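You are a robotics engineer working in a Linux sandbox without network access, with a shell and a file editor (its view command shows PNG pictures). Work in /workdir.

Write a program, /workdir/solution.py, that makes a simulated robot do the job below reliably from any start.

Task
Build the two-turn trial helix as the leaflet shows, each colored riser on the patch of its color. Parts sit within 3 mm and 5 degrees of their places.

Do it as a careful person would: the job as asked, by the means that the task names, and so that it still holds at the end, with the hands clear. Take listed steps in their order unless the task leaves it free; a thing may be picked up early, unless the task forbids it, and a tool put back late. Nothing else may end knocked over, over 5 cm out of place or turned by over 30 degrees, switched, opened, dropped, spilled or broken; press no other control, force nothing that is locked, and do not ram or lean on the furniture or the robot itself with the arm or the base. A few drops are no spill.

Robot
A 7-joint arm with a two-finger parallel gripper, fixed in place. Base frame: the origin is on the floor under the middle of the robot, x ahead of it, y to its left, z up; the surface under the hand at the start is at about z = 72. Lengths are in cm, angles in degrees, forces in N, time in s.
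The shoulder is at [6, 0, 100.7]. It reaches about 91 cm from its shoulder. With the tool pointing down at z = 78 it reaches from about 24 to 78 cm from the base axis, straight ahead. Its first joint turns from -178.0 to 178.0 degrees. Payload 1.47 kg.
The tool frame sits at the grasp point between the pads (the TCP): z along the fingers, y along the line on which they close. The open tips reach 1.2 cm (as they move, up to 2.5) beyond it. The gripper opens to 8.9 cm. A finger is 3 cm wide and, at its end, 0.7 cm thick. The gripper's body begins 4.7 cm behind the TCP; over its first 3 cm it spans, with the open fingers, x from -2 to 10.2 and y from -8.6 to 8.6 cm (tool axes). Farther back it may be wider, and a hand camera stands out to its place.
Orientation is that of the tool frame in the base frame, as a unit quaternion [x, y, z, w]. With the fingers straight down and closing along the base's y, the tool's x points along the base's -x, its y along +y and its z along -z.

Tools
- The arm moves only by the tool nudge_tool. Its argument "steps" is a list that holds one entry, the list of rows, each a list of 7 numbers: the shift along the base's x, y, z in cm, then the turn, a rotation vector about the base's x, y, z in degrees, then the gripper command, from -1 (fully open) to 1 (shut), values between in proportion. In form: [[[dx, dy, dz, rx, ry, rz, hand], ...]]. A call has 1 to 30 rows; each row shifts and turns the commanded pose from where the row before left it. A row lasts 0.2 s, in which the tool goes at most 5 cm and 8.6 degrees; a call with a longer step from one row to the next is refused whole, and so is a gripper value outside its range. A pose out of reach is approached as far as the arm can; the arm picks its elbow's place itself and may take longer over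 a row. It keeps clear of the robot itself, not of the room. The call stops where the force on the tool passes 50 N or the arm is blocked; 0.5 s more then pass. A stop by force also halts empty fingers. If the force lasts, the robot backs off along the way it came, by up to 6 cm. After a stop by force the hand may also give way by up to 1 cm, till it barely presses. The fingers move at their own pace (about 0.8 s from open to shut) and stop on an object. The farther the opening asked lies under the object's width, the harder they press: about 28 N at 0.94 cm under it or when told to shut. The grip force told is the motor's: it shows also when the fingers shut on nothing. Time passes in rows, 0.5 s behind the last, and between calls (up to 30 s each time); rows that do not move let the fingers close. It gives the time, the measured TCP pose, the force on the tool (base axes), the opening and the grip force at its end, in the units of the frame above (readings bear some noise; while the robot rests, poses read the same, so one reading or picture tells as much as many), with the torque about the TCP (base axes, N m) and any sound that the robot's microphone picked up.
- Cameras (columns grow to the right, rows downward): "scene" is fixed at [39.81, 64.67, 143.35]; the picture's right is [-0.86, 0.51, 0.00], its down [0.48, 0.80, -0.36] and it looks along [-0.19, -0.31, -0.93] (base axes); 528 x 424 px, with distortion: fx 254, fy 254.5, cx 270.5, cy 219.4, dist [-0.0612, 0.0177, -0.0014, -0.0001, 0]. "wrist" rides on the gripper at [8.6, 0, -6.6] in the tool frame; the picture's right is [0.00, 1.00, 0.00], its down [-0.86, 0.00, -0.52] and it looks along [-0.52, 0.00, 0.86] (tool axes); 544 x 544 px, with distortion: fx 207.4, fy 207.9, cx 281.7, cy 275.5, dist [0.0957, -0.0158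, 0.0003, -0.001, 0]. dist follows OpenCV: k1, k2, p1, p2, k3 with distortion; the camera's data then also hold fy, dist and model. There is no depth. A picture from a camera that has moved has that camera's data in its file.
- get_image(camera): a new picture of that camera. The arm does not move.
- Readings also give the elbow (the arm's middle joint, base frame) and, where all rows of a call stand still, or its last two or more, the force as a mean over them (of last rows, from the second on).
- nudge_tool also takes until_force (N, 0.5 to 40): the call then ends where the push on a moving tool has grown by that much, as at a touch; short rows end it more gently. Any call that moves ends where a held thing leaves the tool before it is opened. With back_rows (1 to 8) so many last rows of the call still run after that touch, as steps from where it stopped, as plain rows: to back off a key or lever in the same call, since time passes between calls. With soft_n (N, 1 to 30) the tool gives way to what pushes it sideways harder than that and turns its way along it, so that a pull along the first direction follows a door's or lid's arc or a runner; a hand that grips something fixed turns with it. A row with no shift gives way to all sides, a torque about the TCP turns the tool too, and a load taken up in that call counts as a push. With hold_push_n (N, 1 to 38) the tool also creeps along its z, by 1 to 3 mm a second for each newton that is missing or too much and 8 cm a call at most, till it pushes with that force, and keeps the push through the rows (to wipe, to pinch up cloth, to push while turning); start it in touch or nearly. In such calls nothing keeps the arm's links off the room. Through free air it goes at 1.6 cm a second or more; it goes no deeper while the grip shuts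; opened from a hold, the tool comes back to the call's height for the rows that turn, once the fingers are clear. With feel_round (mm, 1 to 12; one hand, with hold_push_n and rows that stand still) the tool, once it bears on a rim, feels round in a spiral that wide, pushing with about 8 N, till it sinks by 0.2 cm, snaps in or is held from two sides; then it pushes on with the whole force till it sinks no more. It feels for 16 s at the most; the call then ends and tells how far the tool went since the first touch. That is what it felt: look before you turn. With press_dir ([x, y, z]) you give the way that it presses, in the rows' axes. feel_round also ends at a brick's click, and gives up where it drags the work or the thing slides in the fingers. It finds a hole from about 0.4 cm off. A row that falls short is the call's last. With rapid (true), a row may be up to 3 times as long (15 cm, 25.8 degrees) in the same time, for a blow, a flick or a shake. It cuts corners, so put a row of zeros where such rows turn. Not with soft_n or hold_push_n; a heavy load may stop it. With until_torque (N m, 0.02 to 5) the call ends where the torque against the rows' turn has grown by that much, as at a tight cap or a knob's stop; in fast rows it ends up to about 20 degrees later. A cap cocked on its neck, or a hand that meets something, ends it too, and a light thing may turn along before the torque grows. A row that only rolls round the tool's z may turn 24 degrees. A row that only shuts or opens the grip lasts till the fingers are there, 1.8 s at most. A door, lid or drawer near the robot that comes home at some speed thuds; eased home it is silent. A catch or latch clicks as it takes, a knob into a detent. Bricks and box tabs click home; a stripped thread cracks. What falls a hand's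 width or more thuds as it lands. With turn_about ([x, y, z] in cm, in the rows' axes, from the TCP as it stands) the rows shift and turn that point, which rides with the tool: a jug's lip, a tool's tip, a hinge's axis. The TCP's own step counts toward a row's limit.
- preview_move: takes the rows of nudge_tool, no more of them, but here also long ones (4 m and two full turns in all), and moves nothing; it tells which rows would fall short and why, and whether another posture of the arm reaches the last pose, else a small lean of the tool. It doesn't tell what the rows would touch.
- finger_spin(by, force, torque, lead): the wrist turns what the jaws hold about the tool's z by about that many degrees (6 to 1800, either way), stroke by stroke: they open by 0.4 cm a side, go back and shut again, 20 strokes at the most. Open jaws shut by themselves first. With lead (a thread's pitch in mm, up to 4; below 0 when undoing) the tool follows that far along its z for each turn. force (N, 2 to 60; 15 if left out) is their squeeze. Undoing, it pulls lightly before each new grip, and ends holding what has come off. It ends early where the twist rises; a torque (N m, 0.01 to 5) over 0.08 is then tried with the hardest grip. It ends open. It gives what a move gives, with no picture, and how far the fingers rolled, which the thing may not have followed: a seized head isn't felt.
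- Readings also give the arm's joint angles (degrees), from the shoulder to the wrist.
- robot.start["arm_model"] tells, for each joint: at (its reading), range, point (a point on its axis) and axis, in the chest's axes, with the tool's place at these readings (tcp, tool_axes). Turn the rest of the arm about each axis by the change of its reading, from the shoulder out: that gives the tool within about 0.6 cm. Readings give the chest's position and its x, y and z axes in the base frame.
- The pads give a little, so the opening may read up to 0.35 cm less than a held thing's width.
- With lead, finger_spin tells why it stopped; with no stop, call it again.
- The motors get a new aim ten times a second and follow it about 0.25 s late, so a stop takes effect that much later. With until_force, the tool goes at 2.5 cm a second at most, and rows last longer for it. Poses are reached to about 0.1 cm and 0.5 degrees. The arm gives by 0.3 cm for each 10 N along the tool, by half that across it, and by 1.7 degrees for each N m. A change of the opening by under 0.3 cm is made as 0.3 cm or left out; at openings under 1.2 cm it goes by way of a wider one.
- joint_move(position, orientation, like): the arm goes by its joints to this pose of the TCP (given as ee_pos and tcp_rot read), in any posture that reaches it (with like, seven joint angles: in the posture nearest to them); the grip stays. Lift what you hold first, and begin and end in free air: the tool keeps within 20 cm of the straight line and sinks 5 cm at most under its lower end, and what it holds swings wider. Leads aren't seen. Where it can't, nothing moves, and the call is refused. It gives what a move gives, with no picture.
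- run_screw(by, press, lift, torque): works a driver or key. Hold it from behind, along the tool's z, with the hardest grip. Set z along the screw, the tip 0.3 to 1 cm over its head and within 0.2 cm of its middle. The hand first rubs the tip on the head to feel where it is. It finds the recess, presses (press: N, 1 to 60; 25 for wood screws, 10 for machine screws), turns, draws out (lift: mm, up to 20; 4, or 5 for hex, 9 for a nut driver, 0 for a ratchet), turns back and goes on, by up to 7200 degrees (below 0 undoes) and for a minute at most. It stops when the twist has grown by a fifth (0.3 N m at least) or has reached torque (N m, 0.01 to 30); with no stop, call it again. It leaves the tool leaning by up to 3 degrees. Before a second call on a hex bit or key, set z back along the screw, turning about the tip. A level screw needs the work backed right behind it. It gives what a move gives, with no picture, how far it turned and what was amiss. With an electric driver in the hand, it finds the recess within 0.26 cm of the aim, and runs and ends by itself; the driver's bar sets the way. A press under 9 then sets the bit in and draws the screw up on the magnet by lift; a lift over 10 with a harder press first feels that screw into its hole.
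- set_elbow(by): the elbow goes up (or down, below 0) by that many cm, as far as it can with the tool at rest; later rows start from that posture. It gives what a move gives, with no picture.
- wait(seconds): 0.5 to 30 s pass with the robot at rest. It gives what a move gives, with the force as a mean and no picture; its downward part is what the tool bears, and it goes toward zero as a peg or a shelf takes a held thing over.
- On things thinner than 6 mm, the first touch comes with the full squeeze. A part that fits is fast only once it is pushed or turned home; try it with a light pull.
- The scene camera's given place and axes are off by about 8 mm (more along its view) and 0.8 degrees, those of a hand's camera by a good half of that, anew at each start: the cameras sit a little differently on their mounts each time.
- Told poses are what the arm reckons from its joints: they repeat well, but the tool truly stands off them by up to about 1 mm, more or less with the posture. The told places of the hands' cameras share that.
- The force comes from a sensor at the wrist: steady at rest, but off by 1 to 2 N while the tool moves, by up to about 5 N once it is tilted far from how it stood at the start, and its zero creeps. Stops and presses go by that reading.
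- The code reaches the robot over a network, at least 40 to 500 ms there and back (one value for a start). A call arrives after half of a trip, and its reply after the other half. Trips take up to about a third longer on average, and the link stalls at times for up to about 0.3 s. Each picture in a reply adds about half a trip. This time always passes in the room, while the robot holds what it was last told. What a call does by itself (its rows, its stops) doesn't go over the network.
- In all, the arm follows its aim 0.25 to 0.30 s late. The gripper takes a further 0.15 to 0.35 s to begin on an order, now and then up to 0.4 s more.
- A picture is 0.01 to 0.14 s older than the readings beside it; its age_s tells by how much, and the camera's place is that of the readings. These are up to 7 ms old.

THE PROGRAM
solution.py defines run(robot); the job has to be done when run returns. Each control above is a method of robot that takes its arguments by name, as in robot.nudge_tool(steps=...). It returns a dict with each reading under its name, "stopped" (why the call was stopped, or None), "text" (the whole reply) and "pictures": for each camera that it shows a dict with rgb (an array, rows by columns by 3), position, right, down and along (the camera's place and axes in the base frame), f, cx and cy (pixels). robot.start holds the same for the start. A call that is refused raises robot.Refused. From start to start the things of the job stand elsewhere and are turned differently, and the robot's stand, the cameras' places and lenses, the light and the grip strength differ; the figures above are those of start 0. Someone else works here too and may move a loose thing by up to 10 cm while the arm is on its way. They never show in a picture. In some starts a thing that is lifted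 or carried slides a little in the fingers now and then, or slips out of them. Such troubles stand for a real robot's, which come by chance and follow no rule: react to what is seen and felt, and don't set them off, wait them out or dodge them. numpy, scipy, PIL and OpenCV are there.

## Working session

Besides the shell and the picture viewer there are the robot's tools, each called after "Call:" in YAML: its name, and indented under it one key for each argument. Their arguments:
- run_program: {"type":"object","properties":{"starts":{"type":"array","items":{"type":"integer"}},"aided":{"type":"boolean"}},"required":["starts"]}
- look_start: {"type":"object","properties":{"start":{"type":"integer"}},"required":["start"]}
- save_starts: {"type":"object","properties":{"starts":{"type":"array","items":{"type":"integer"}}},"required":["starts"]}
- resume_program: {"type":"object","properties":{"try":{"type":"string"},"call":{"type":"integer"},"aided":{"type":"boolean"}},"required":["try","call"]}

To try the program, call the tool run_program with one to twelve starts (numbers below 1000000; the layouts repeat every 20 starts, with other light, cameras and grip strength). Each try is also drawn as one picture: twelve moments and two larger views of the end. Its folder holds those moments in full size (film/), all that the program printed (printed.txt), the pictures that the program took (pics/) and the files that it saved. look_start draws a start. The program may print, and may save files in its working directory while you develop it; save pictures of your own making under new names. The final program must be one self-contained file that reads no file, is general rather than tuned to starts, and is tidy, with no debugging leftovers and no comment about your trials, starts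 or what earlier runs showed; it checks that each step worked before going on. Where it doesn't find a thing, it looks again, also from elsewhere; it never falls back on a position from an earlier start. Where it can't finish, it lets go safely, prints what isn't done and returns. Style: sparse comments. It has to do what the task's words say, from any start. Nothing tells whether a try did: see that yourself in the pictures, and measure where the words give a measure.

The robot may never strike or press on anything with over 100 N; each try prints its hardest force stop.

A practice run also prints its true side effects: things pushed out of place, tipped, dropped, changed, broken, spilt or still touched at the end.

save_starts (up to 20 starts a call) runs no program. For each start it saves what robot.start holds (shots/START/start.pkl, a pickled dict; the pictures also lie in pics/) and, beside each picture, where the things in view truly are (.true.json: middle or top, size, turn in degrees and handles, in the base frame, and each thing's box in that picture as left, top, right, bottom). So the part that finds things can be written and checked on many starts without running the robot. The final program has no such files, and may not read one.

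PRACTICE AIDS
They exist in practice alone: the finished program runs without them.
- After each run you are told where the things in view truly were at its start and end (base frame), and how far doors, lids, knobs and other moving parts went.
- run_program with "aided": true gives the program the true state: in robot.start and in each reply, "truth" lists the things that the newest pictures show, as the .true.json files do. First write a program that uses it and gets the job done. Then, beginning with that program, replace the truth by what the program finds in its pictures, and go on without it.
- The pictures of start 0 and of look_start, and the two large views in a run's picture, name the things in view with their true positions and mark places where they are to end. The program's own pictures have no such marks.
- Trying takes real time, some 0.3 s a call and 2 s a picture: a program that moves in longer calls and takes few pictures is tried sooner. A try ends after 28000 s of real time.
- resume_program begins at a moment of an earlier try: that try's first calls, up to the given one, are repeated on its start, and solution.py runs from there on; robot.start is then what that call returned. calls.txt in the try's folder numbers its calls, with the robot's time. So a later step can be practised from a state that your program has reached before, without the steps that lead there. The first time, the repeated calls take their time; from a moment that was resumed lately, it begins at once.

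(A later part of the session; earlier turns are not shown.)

View /workdir/v/m0.png

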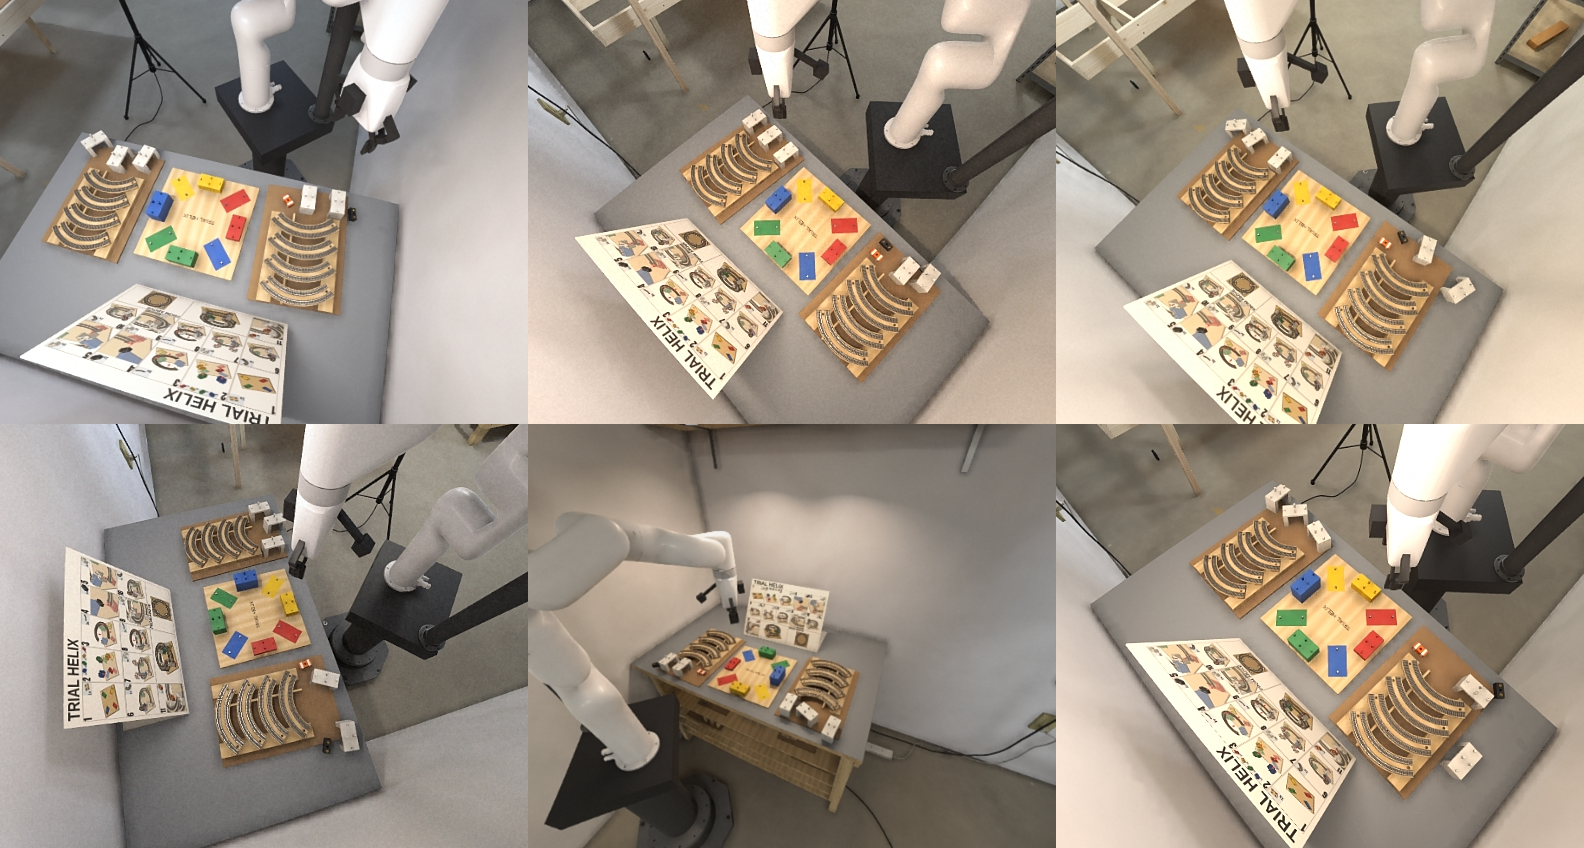

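View /workdir/v/m1.png

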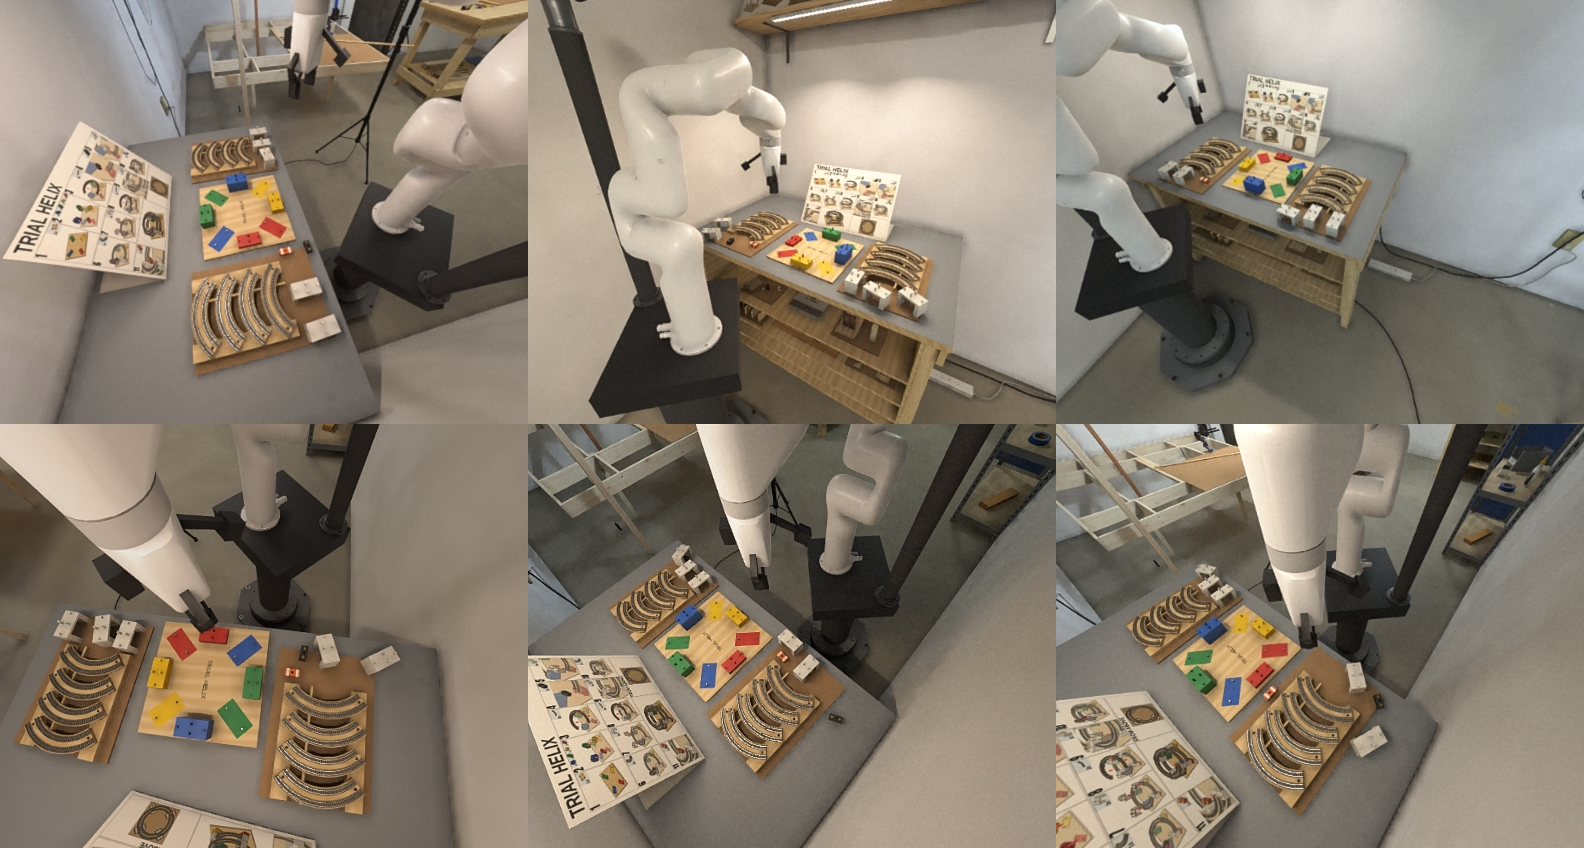

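View /workdir/v/m2.png

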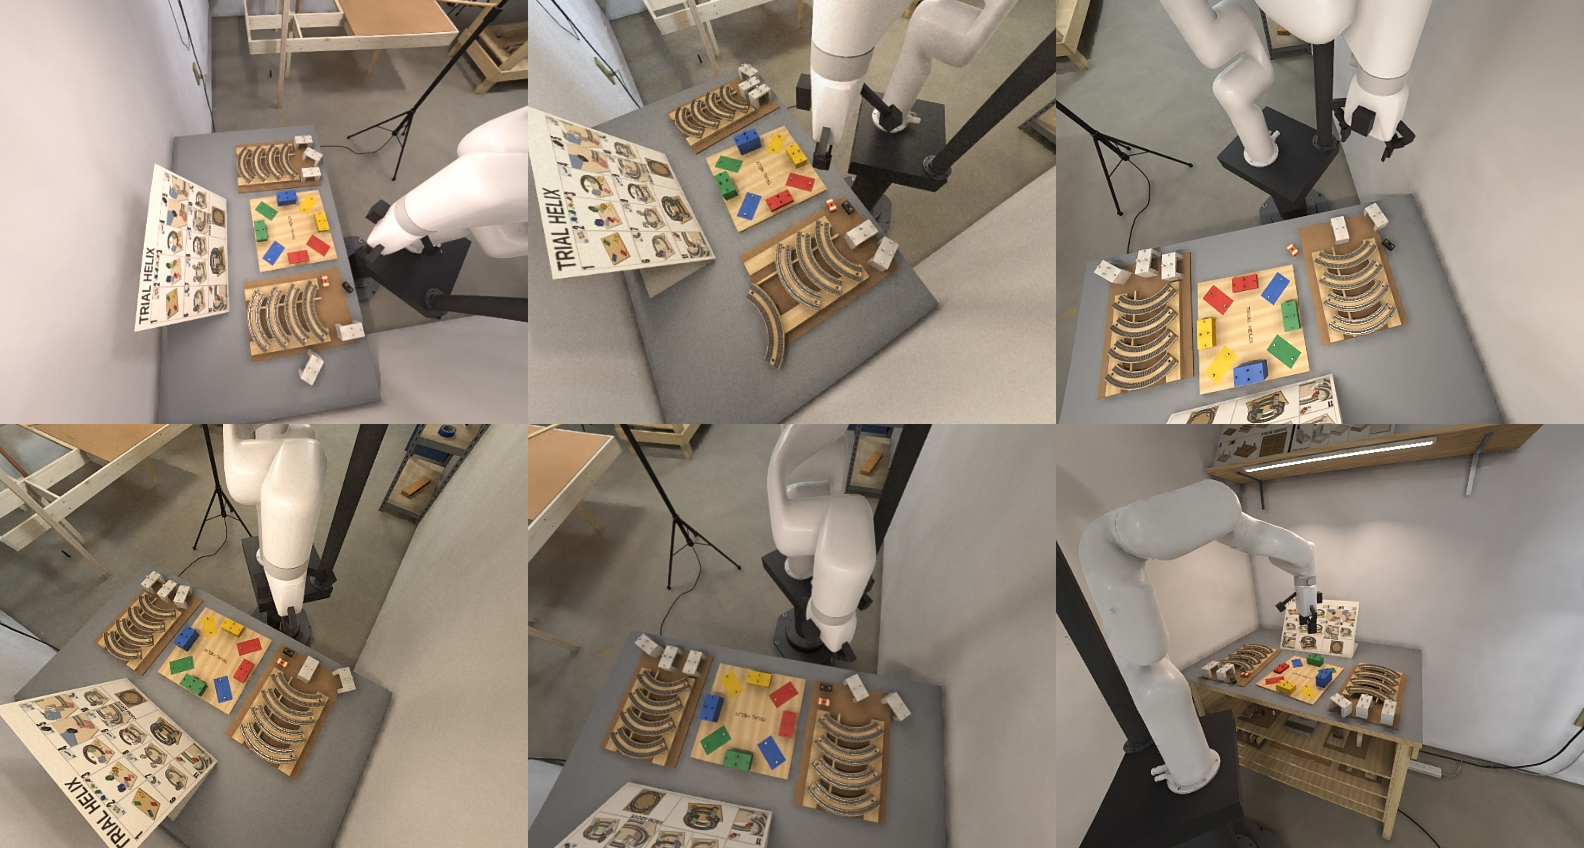

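```bash
cd /workdir; cat > lib.py <<'E'
import numpy as np, cv2, json, pickle
from scipy.spatial.transform import Rotation as Rot
def K_of(p): return np.array([[p['f'],0,p['cx']],[0,p.get('fy',p['f']),p['cy']],[0,0,1.]])
def R_of(p): return np.array([p['right'],p['down'],p['along']],float)
def rays(p,uv):
    uv=np.asarray(uv,float).reshape(-1,1,2)
    n=cv2.undistortPointsIter(uv,K_of(p),np.array(p['dist'],float),None,None,(3,50,1e-8)).reshape(-1,2)
    return np.c_[n,np.ones(len(n))]@R_of(p)
def onz(p,uv,z):
    d=rays(p,uv); o=np.array(p['position'],float)
    return o+d*((z-o[2])/d[:,2])[:,None]
def proj(p,X):
    X=np.asarray(X,float); c=(X-np.array(p['position'],float))@R_of(p).T
    x=c[...,0]/c[...,2]; y=c[...,1]/c[...,2]; k1,k2,p1,p2,k3=p['dist']; r=x*x+y*y
    g=1+r*(k1+r*(k2+r*k3))
    return np.stack([p['f']*(x*g+2*p1*x*y+p2*(r+2*x*x))+p['cx'],p['fy']*(y*g+p1*(r+2*y*y)+2*p2*x*y)+p['cy']],-1)
def load(path):
    p=json.load(open(path[:-4]+'.json')); p['rgb']=cv2.imread(path)[...,::-1].copy(); return p
E
python3 - <<'E'
from lib import *
s=pickle.load(open('shots/0/start.pkl','rb')); p=s['pictures']['scene']
A=onz(p,[[410/3,853/3],[863/3,970/3]],72.5); print(A, np.linalg.norm(A[0]-A[1]))
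u=(A[1]-A[0]); u/=np.linalg.norm(u)
# top-left corner: lies in plane through A0 perpendicular to u
d=rays(p,[[62/3,1073/3]])[0]; o=p['position']; t=((A[0]-o)@u)/(d@u); T=o+t*d; print(T, np.linalg.norm(T-A[0]))
print(onz(p,[[863/3,602/3],[1057/3,643/3]],74))
print(onz(p,[[250/3,398/3],[1196/3,613/3],[0,1060/3],[1140/3,1270/3]],72))
E
```

```text
[[67.42504439 38.46560781 72.5       ]
 [36.6208384  68.07473995 72.5       ]] 42.727038419761854
[78.18357421 49.6583698  98.65186753] 30.41289299078471
[[18.36849037 38.72828825 74.        ]
 [ 4.17791237 52.34731859 74.        ]]
[[ 66.63232892 -22.82628915  72.        ]
 [-11.61138459  56.82372061  72.        ]
 [105.61966783  36.91724756  72.        ]
 [ 29.71193012  98.57970029  72.        ]]
```

```bash
cd /workdir; cat > solution.py <<'E'
import numpy as np, pickle
from scipy.spatial.transform import Rotation as Rot
def run(robot):
    st={'r':robot.start}
    def move(p,R,hand=-1):
        r=st['r']; p0=np.array(r['ee_pos']); R0=Rot.from_quat(r['tcp_rot'])
        d=np.array(p)-p0; w=(R*R0.inv()).as_rotvec(degrees=True)
        n=int(max(1,np.ceil(np.linalg.norm(d)/3),np.ceil(np.linalg.norm(w)/8)))
        rows=[[*(d/n),*(w/n),hand]]*n
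        for i in range(0,n,30):
            st['r']=robot.nudge_tool(steps=[[list(map(float,x)) for x in rows[i:i+30]]])
        print(np.round(p,2),st['r']['ee_pos'],st['r']['stopped'],list(st['r']['pictures']))
    def down(yaw): return Rot.from_euler('z',yaw,degrees=True)*Rot.from_quat([0,1,0,0])
    A0=np.array([67.4,38.5,72.5]);A1=np.array([36.6,68.1,72.5]);T=np.array([78.2,49.66,98.65])
    u=(A0-A1)/np.linalg.norm(A0-A1); v=(T-A0)/np.linalg.norm(T-A0); n=np.cross(u,v); n/=np.linalg.norm(n)
    print(n)
    along=-n; dn=v; right=np.cross(dn,along)
    Ct=np.array([[0,1,0],[-.857,0,-.516],[-.516,0,.857]])
    Rt=Rot.from_matrix(np.array([right,dn,along]).T@Ct)
    move([30,40,100],down(45))
    print(st['r']['text'])
    move([40,40,100],Rt)
    for j,b in enumerate([23,15,7]):
        for a in [5,13.2,21.4,29.6,37.8][::1 if j%2==0 else -1]:
            cam=A1+u*a+v*b+n*14
            move(cam-Rt.apply([8.6,0,-6.6]),Rt)
            r=robot.get_image(camera='wrist')
    print(r['text'])
    move([40,35,100],Rt)
    move([40,35,100],down(45))
    for P,z in [((42.8,31),95),((42.8,31),85),((18.4,38.7),82),((4.2,52.3),83),((12.5,42.6),84),((20,51),82),((34.7,39.1),82),((51,23),84)]:
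        move([st['r']['ee_pos'][0],st['r']['ee_pos'][1],max(z,90)],down(45))
        move([P[0]+2,P[1]+2,max(z,90)],down(45))
        move([P[0]+2,P[1]+2,z],down(45))
        robot.get_image(camera='wrist')
    robot.get_image(camera='scene')
E
```

```text
(no output)
```

Call:
run_program:
  starts: [0]
  aided: true

```text
start 0: the program ran to its end; ended at 87 s after 67 calls; force stops 0; side effects: none; picture: runs/002_start0/film.png
truly, at the start (base frame, cm): helix baseboard middle [42.8, 31.0, 72.8], turned -45.0 degrees; red riser middle [34.7, 39.1, 74.3], turned 45.0 degrees; yellow riser middle [34.7, 22.9, 74.8], turned -45.0 degrees; green riser middle [51.4, 39.4, 75.4], turned -45.0 degrees; blue riser middle [50.9, 22.8, 75.9], turned 45.0 degrees; arch riser middle [6.0, 48.1, 75.5], turned 50.0 degrees; arch riser middle [12.5, 42.6, 75.5], turned 50.0 degrees; arch riser middle [48.7, 5.0, 75.5], turned 39.0 degrees; arch riser middle [55.9, 0.7, 75.5], turned 45.0 degrees; arch riser middle [60.8, -9.6, 75.2], turned -166.0 degrees; roadbed arc middle [17.9, 48.9, 74.2], turned -40.0 degrees; roadbed arc middle [61.7, 6.6, 74.2], turned -45.0 degrees; roadbed arc middle [21.8, 53.5, 74.2], turned -40.0 degrees; roadbed arc middle [66.0, 10.9, 74.2], turned -45.0 degrees; roadbed arc middle [25.8, 58.2, 74.2], turned -40.0 degrees; roadbed arc middle [70.3, 15.2, 74.2], turned -45.0 degrees
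truly, at the end (base frame, cm): helix baseboard middle [42.8, 31.0, 72.8], turned -45.0 degrees; red riser middle [34.7, 39.1, 74.3], turned 45.0 degrees; yellow riser middle [34.7, 22.9, 74.8], turned -45.0 degrees; green riser middle [51.4, 39.4, 75.4], turned -45.0 degrees; blue riser middle [50.9, 22.8, 75.9], turned 45.0 degrees; arch riser middle [6.0, 48.1, 75.5], turned 50.0 degrees; arch riser middle [12.5, 42.6, 75.5], turned 50.0 degrees; arch riser middle [48.7, 5.0, 75.5], turned 39.0 degrees; arch riser middle [55.9, 0.7, 75.5], turned 45.0 degrees; roadbed arc middle [17.9, 48.9, 74.2], turned -40.0 degrees; roadbed arc middle [61.7, 6.6, 74.2], turned -45.0 degrees; roadbed arc middle [21.8, 53.5, 74.2], turned -40.0 degrees; roadbed arc middle [66.0, 10.9, 74.2], turned -45.0 degrees; roadbed arc middle [25.8, 58.2, 74.2], turned -40.0 degrees; roadbed arc middle [70.3, 15.2, 74.2], turned -45.0 degrees; roadbed arc middle [29.7, 62.8, 74.2], turned -40.0 degrees
93 -0.61993005  0.51062372]
[ 30  40 100] [30.11, 39.94, 99.94] None []
time: 2.5
ee_pos: [30.11, 39.94, 99.94]
tcp_rot: [-0.383, 0.924, 0.0, -0.001]
ft_force: [-0.1, 0.0, 0.0]
wrist_torque: [-0.01, -0.01, 0.0]
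grip_width: 8.87
finger_force: 0.1
joint angles: [76.2, -1.7, -17.2, 113.4, -0.4, 68.3, -165.8]
elbow: [8.52, 3.7, 130.1]
joints allow a turn about the tool's z of: [340.0, -10.0]
chest position: [0.01, 0.01, 100.7]
chest axes: [[1.0, 0.0, 0.0], [0.0, 1.0, 0.0], [0.0, 0.0, 1.0]]
[ 40  40 100] [39.85, 40.04, 99.98] None []
[47.45 72.11 97.68] [46.92, 70.05, 97.86] None []
[53.36 66.42 97.68] [53.35, 66.21, 97.65] None []
[59.27 60.74 97.68] [59.35, 60.97, 97.72] None []
[65.19 55.06 97.68] [65.15, 55.11, 97.71] None []
[71.1  49.38 97.68] [69.62, 50.47, 97.66] None []
[68.26 46.44 90.8 ] [68.23, 46.44, 90.83] None []
[62.35 52.12 90.8 ] [62.39, 52.17, 90.76] None []
[56.43 57.81 90.8 ] [56.38, 57.72, 90.71] None []
[50.52 63.49 90.8 ] [50.63, 63.39, 90.87] None []
[44.61 69.17 90.8 ] [44.51, 69.31, 90.73] None []
[41.77 66.23 83.92] [41.79, 66.18, 83.95] None []
[47.68 60.55 83.92] [47.58, 60.63, 83.91] None []
[53.59 54.87 83.92] [53.52, 54.86, 83.94] None []
[59.51 49.19 83.92] [59.67, 49.13, 83.88] None []
[65.42 43.51 83.92] [65.41, 43.52, 83.93] None []
taken
[ 40  35 100] [39.98, 35.03, 99.97] None []
[ 40  35 100] [40.02, 35.03, 100.02] None []
[40.02 35.03 95.  ] [40.02, 35.02, 94.96] None []
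[44.8 33.  95. ] [44.82, 33.02, 95.09] None []
[44.8 33.  95. ] [44.8, 33.02, 95.0] None []
[44.8  33.02 90.  ] [44.76, 33.01, 89.96] None []
[44.8 33.  90. ] [44.86, 32.94, 89.99] None []
[44.8 33.  85. ] [44.75, 33.08, 85.04] None []
[44.75 33.08 90.  ] [44.86, 33.01, 90.0] None []
[20.4 40.7 90. ] [20.31, 40.74, 90.03] None []
[20.4 40.7 82. ] [20.35, 40.64, 81.96] None []
[20.35 40.64 90.  ] [20.35, 40.66, 89.99] None []
[ 6.2 54.3 90. ] [6.29, 54.35, 90.02] None []
[ 6.2 54.3 83. ] [6.2, 54.22, 82.99] None []
[ 6.2  54.22 90.  ] [6.16, 54.33, 90.04] None []
[14.5 44.6 90. ] [14.48, 44.49, 89.91] None []
[14.5 44.6 84. ] [14.51, 44.63, 84.03] None []
[14.51 44.63 90.  ] [14.56, 44.59, 89.99] None []
[22 53 90] [21.97, 52.98, 90.01] None []
[22 53 82] [22.0, 53.09, 81.98] None []
[22.   53.09 90.  ] [22.06, 52.97, 90.03] None []
[36.7 41.1 90. ] [36.71, 41.12, 90.06] None []
[36.7 41.1 82. ] [36.67, 41.14, 81.93] None []
[36.67 41.14 90.  ] [36.62, 41.14, 90.01] None []
[53 25 90] [53.04, 24.93, 90.02] None []
[53 25 84] [53.02, 25.03, 83.98] None []
```

```bash
cd /workdir; ls runs/002_start0 runs/002_start0/pics; head -20 runs/002_start0/calls.txt; python3 - <<'E'
from lib import *
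import glob
fs=sorted(glob.glob('runs/002_start0/pics/*wrist.png')); print(fs)
M=np.zeros((544*2,544*3,3),np.uint8)
for i,f in enumerate(fs[:6]):
    M[(i//3)*544:(i//3+1)*544,(i%3)*544:(i%3+1)*544]=cv2.imread(f)[::-1,::-1]
cv2.imwrite('v/a.png',M)
E
```

```text
runs/002_start0:
calls.txt
film
film.png
pics
printed.txt
solution.py

runs/002_start0/pics:
000_scene.json
000_scene.png
000_wrist.json
000_wrist.png
005_wrist.json
005_wrist.png
007_wrist.json
007_wrist.png
009_wrist.json
009_wrist.png
012_wrist.json
012_wrist.png
014_wrist.json
014_wrist.png
016_wrist.json
016_wrist.png
019_wrist.json
019_wrist.png
021_wrist.json
021_wrist.png
024_wrist.json
024_wrist.png
027_wrist.json
027_wrist.png
029_wrist.json
029_wrist.png
031_wrist.json
031_wrist.png
034_wrist.json
034_wrist.png
036_wrist.json
036_wrist.png
038_wrist.json
038_wrist.png
046_wrist.json
046_wrist.png
050_wrist.json
050_wrist.png
055_wrist.json
055_wrist.png
060_wrist.json
060_wrist.png
065_wrist.json
065_wrist.png
070_wrist.json
070_wrist.png
075_wrist.json
075_wrist.png
080_wrist.json
080_wrist.png
081_scene.json
081_scene.png
1 2.5 s nudge_tool
2 4.2 s nudge_tool
3 7.7 s nudge_tool
4 8.0 s get_image
5 9.8 s nudge_tool
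6 10.1 s get_image
7 11.8 s nudge_tool
8 12.1 s get_image
9 13.6 s nudge_tool
10 13.9 s get_image
11 16.6 s nudge_tool
12 16.8 s get_image
13 18.5 s nudge_tool
14 18.8 s get_image
15 21.3 s nudge_tool
16 21.6 s get_image
17 23.6 s nudge_tool
18 23.9 s get_image
19 26.2 s nudge_tool
20 26.5 s get_image
['runs/002_start0/pics/000_wrist.png', 'runs/002_start0/pics/005_wrist.png', 'runs/002_start0/pics/007_wrist.png', 'runs/002_start0/pics/009_wrist.png', 'runs/002_start0/pics/012_wrist.png', 'runs/002_start0/pics/014_wrist.png', 'runs/002_start0/pics/016_wrist.png', 'runs/002_start0/pics/019_wrist.png', 'runs/002_start0/pics/021_wrist.png', 'runs/002_start0/pics/024_wrist.png', 'runs/002_start0/pics/027_wrist.png', 'runs/002_start0/pics/029_wrist.png', 'runs/002_start0/pics/031_wrist.png', 'runs/002_start0/pics/034_wrist.png', 'runs/002_start0/pics/036_wrist.png', 'runs/002_start0/pics/038_wrist.png', 'runs/002_start0/pics/046_wrist.png', 'runs/002_start0/pics/050_wrist.png', 'runs/002_start0/pics/055_wrist.png', 'runs/002_start0/pics/060_wrist.png', 'runs/002_start0/pics/065_wrist.png', 'runs/002_start0/pics/070_wrist.png', 'runs/002_start0/pics/075_wrist.png', 'runs/002_start0/pics/080_wrist.png']
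```

View /workdir/v/a.png

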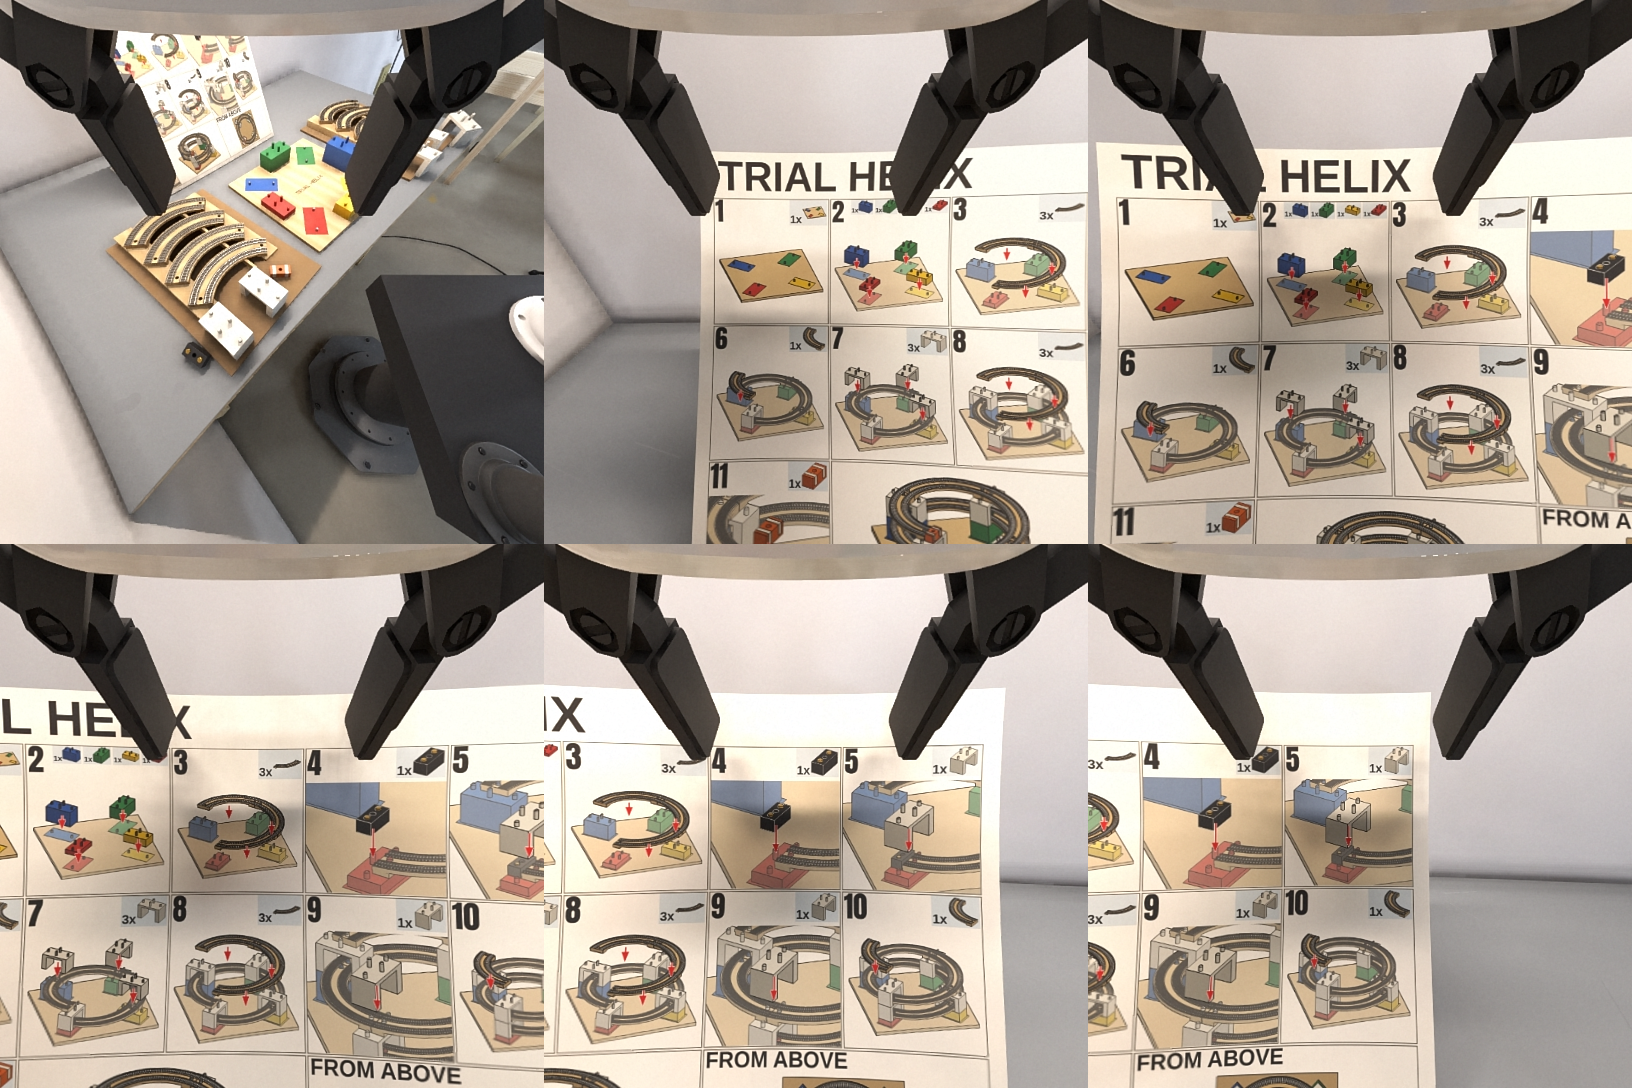

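```bash
cd /workdir; cat > mosaic.py <<'E'
from lib import *
import glob
fs=sorted(glob.glob('runs/002_start0/pics/*wrist.png'))[1:16]
A0=np.array([67.4,38.5,72.5]);A1=np.array([36.6,68.1,72.5]);T=np.array([78.2,49.66,98.65])
u=(A0-A1)/np.linalg.norm(A0-A1); v=(T-A0)/np.linalg.norm(T-A0); n=np.cross(u,v); n/=np.linalg.norm(n)
S=50
a,b=np.meshgrid(np.arange(-2,45,1/S),np.arange(31,-2,-1/S))
X=A1+a[...,None]*u+b[...,None]*v
ims=[];Ws=[]
for f in fs:
    p=load(f); uv=proj(p,X).astype(np.float32)
    c=(X-np.array(p['position']))@R_of(p).T; r=np.hypot(c[...,0],c[...,1])/c[...,2]
    im=cv2.remap(p['rgb'],uv[...,0],uv[...,1],cv2.INTER_LANCZOS4)
    ok=(r<1.3)&(uv[...,0]>2)&(uv[...,0]<541)&(uv[...,1]>2)&(uv[...,1]<541)&~((uv[...,1]>322)&((uv[...,0]<200)|(uv[...,0]>365)))&(uv[...,1]<480)
    ims.append(im);Ws.append((ok,r.astype(np.float16)))
cv2.imwrite('v/mos_ref.png',ims[7][...,::-1])
pickle.dump((ims,Ws),open('/tmp/mos.pkl','wb'))
E
python3 mosaic.py; python3 - <<'E'
import pickle,cv2,numpy as np
ims,Ws=pickle.load(open('/tmp/mos.pkl','rb'))
H,W=ims[0].shape[:2]
def fuse(x0,y0,x1,y1):
    cy,cx=(y0+y1)//2,(x0+x1)//2
    order=sorted(range(len(ims)),key=lambda i:Ws[i][1][cy,cx]+10*(1-Ws[i][0][y0:y1,x0:x1].mean()))
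    ref=ims[order[0]][y0:y1,x0:x1].astype(np.float32); acc=ref.copy(); n=1
    hp=lambda a:(lambda g:g-cv2.GaussianBlur(g,(0,0),15))(cv2.GaussianBlur(a.mean(2).astype(np.float32),(0,0),1.5))
    for i in order[1:]:
        if Ws[i][0][y0:y1,x0:x1].mean()<.99: continue
        m=60; big=cv2.copyMakeBorder(ims[i],m,m,m,m,0)[y0:y1+2*m,x0:x1+2*m].astype(np.float32)
        r=cv2.matchTemplate(hp(big),hp(ref),cv2.TM_CCOEFF_NORMED); _,mx,_,l=cv2.minMaxLoc(r)
        Hm=np.array([[1,0,l[0]],[0,1,l[1]],[0,0,1]],np.float32)
        try: cc,Hm=cv2.findTransformECC(hp(ref),hp(big),Hm,cv2.MOTION_HOMOGRAPHY,(3,60,1e-6))
        except Exception: continue
        if cc<.85: continue
        acc+=cv2.warpPerspective(big,Hm,(x1-x0,y1-y0),flags=cv2.INTER_CUBIC|cv2.WARP_INVERSE_MAP); n+=1
    o=acc/n; o=o+1.5*(o-cv2.GaussianBlur(o,(0,0),2.5)); print(n)
    return np.clip(o,0,255).astype(np.uint8)
out=np.zeros((H,W,3),np.uint8)
for j,(y0,y1) in enumerate([(200,640),(640,1080),(1080,1560)]):
    for i in range(5):
        x0=130+i*415; out[y0:y1,x0:x0+415]=fuse(x0,y0,x0+415,y1)
cv2.imwrite('/workdir/v/mos.png',out[...,::-1])
cv2.imwrite('/workdir/v/a.png',cv2.resize(out[200:1560,100:1400],None,fx=1.15,fy=1.15)[...,::-1])
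cv2.imwrite('/workdir/v/b.png',cv2.resize(out[200:1560,1300:2250],None,fx=1.15,fy=1.15)[...,::-1])
E
```

```text
2
2
2
2
2
5
5
6
6
4
3
4
4
4
3
```

View /workdir/v/a.png

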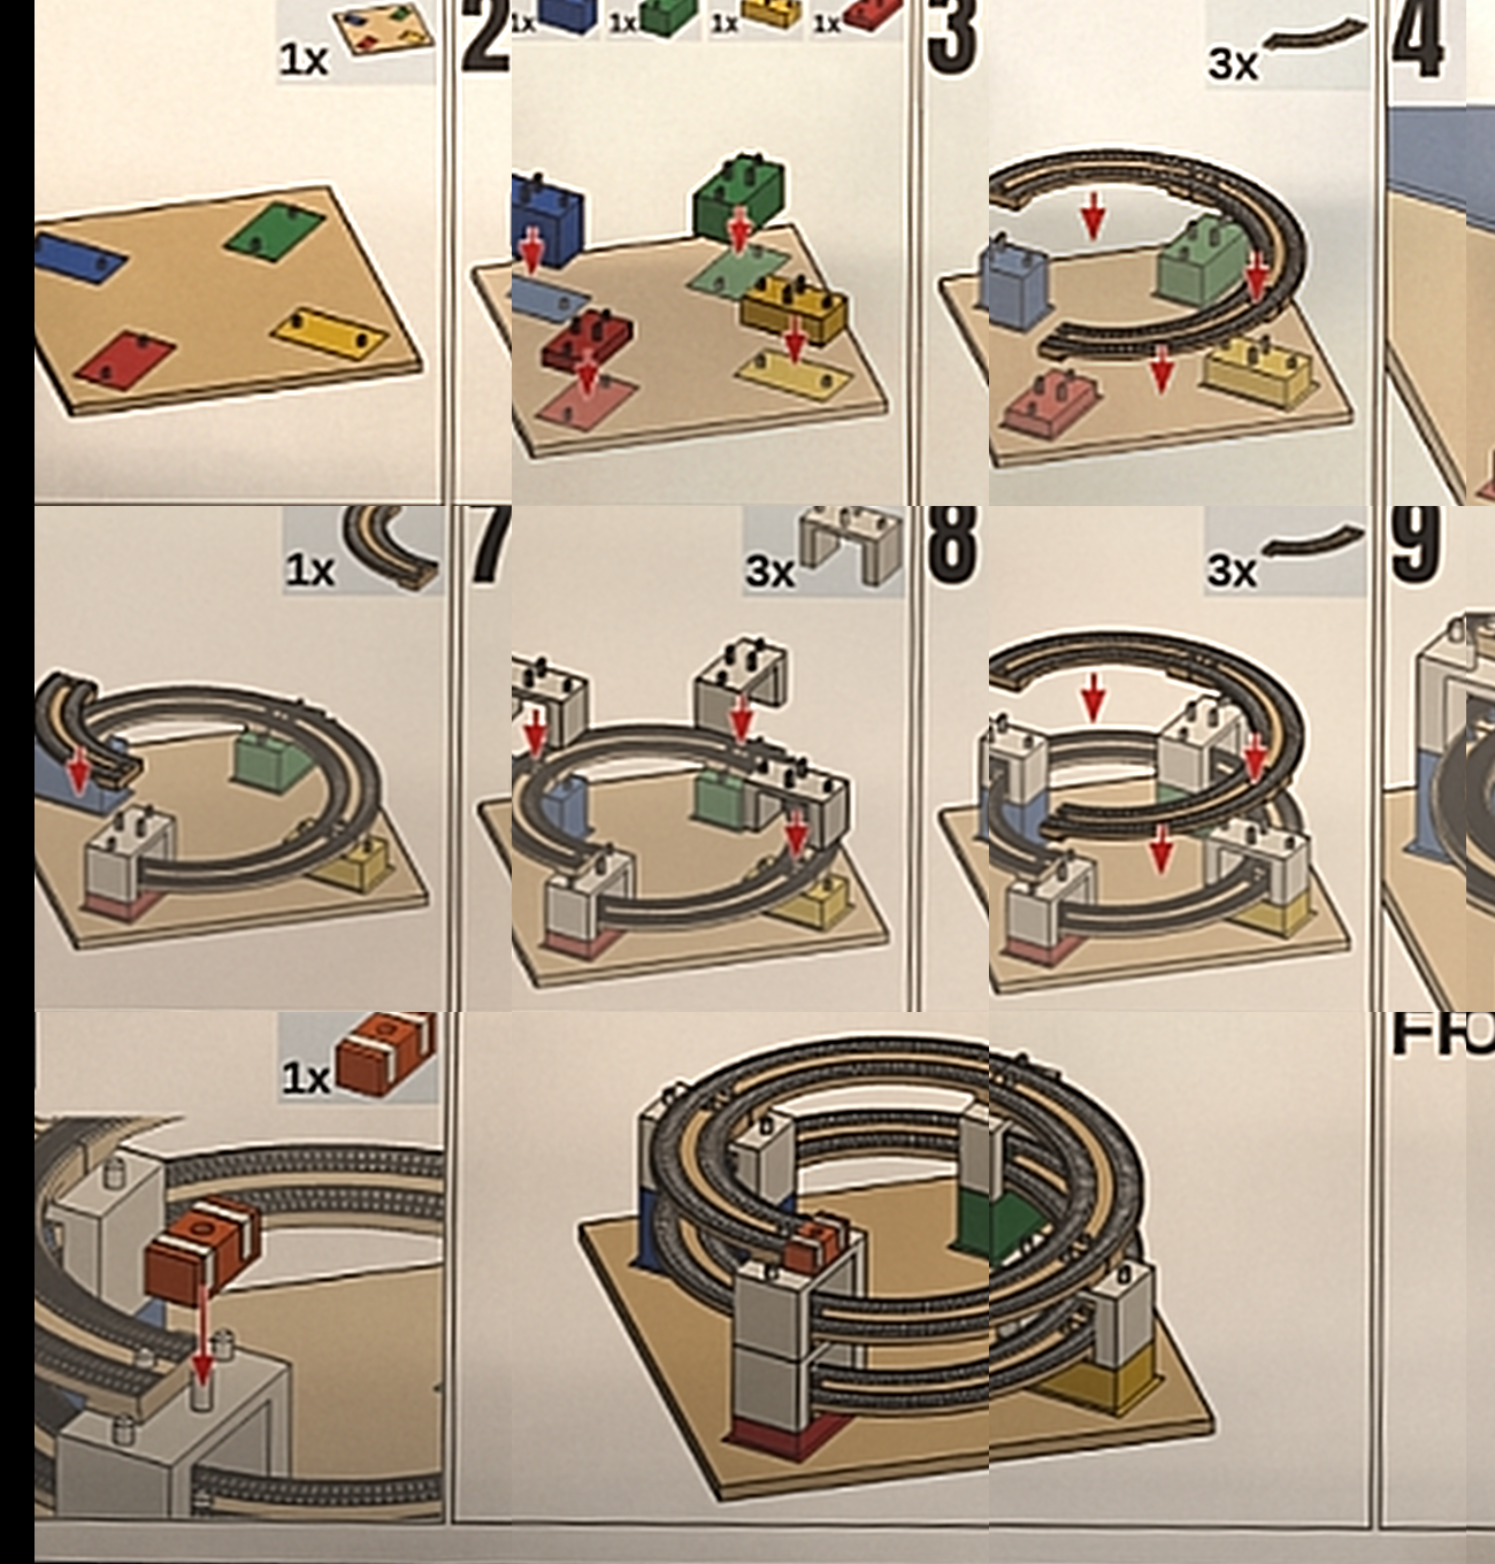

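View /workdir/v/b.png

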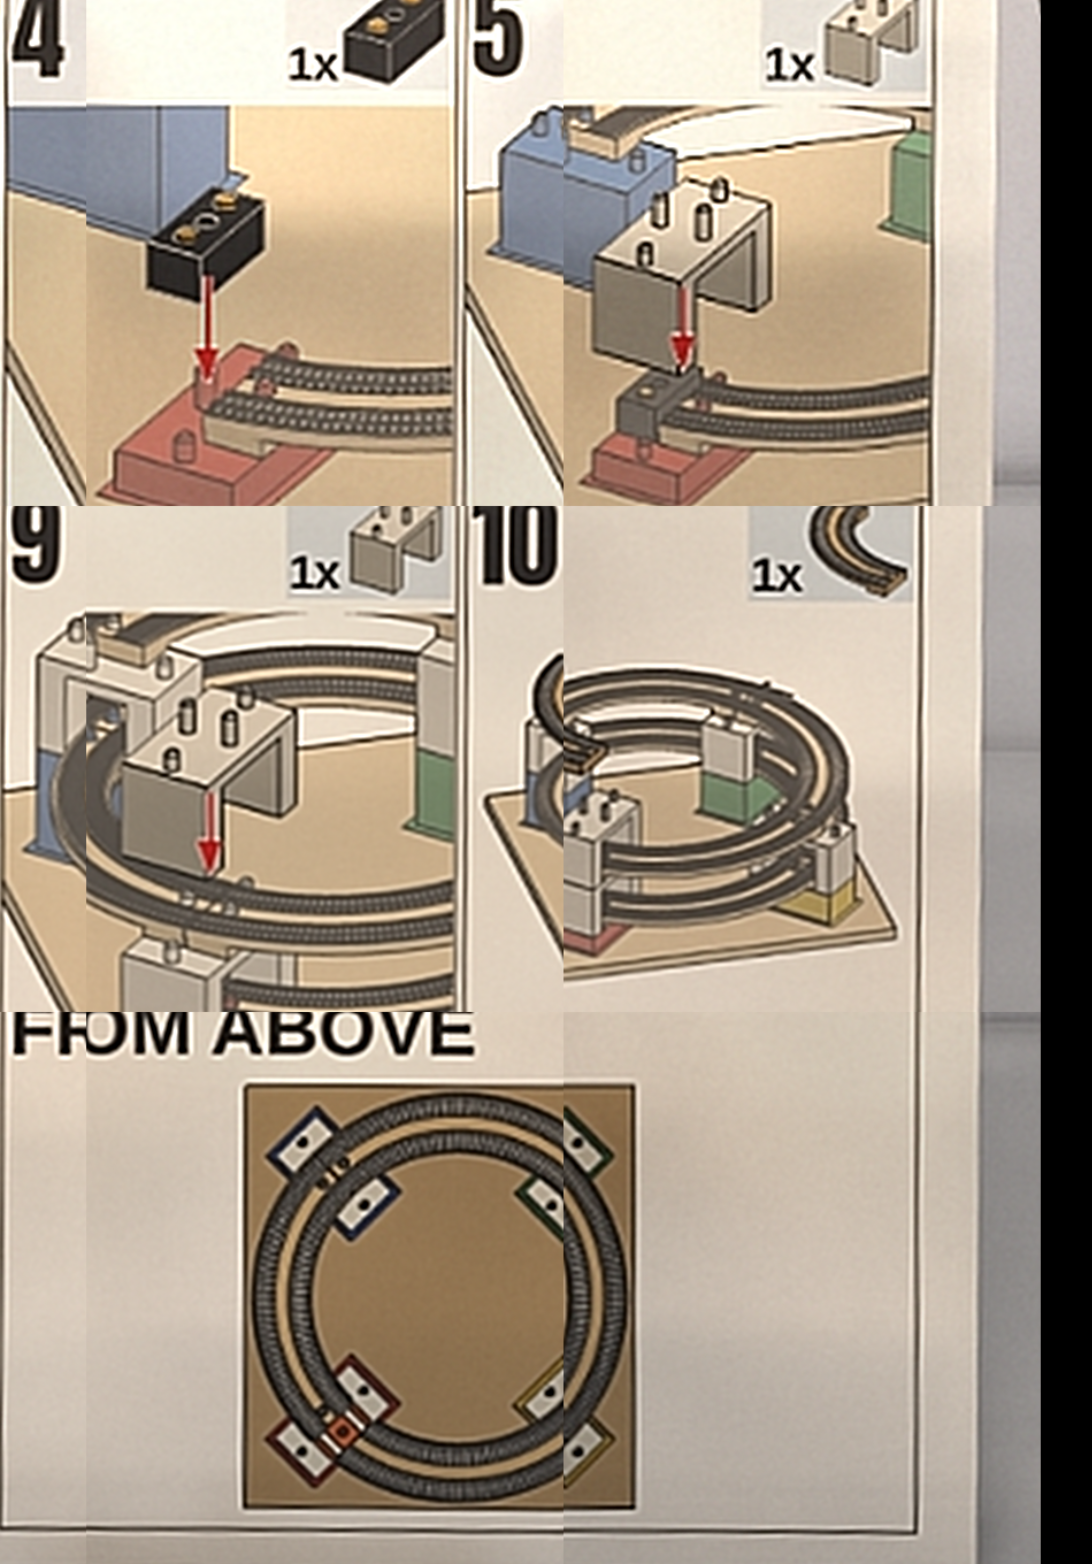

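```bash
cd /workdir; python3 - <<'E'
from lib import *
import glob
fs=sorted(glob.glob('runs/002_start0/pics/*wrist.png'))[16:]
for k in range(2):
    M=np.zeros((816*2,816*2,3),np.uint8)
    for i,f in enumerate(fs[k*4:k*4+4]):
        M[(i//2)*816:(i//2+1)*816,(i%2)*816:(i%2+1)*816]=cv2.resize(cv2.imread(f),(816,816),interpolation=cv2.INTER_CUBIC)
    cv2.imwrite('v/%s.png'%'ab'[k],M)
E
```

```text
(no output)
```

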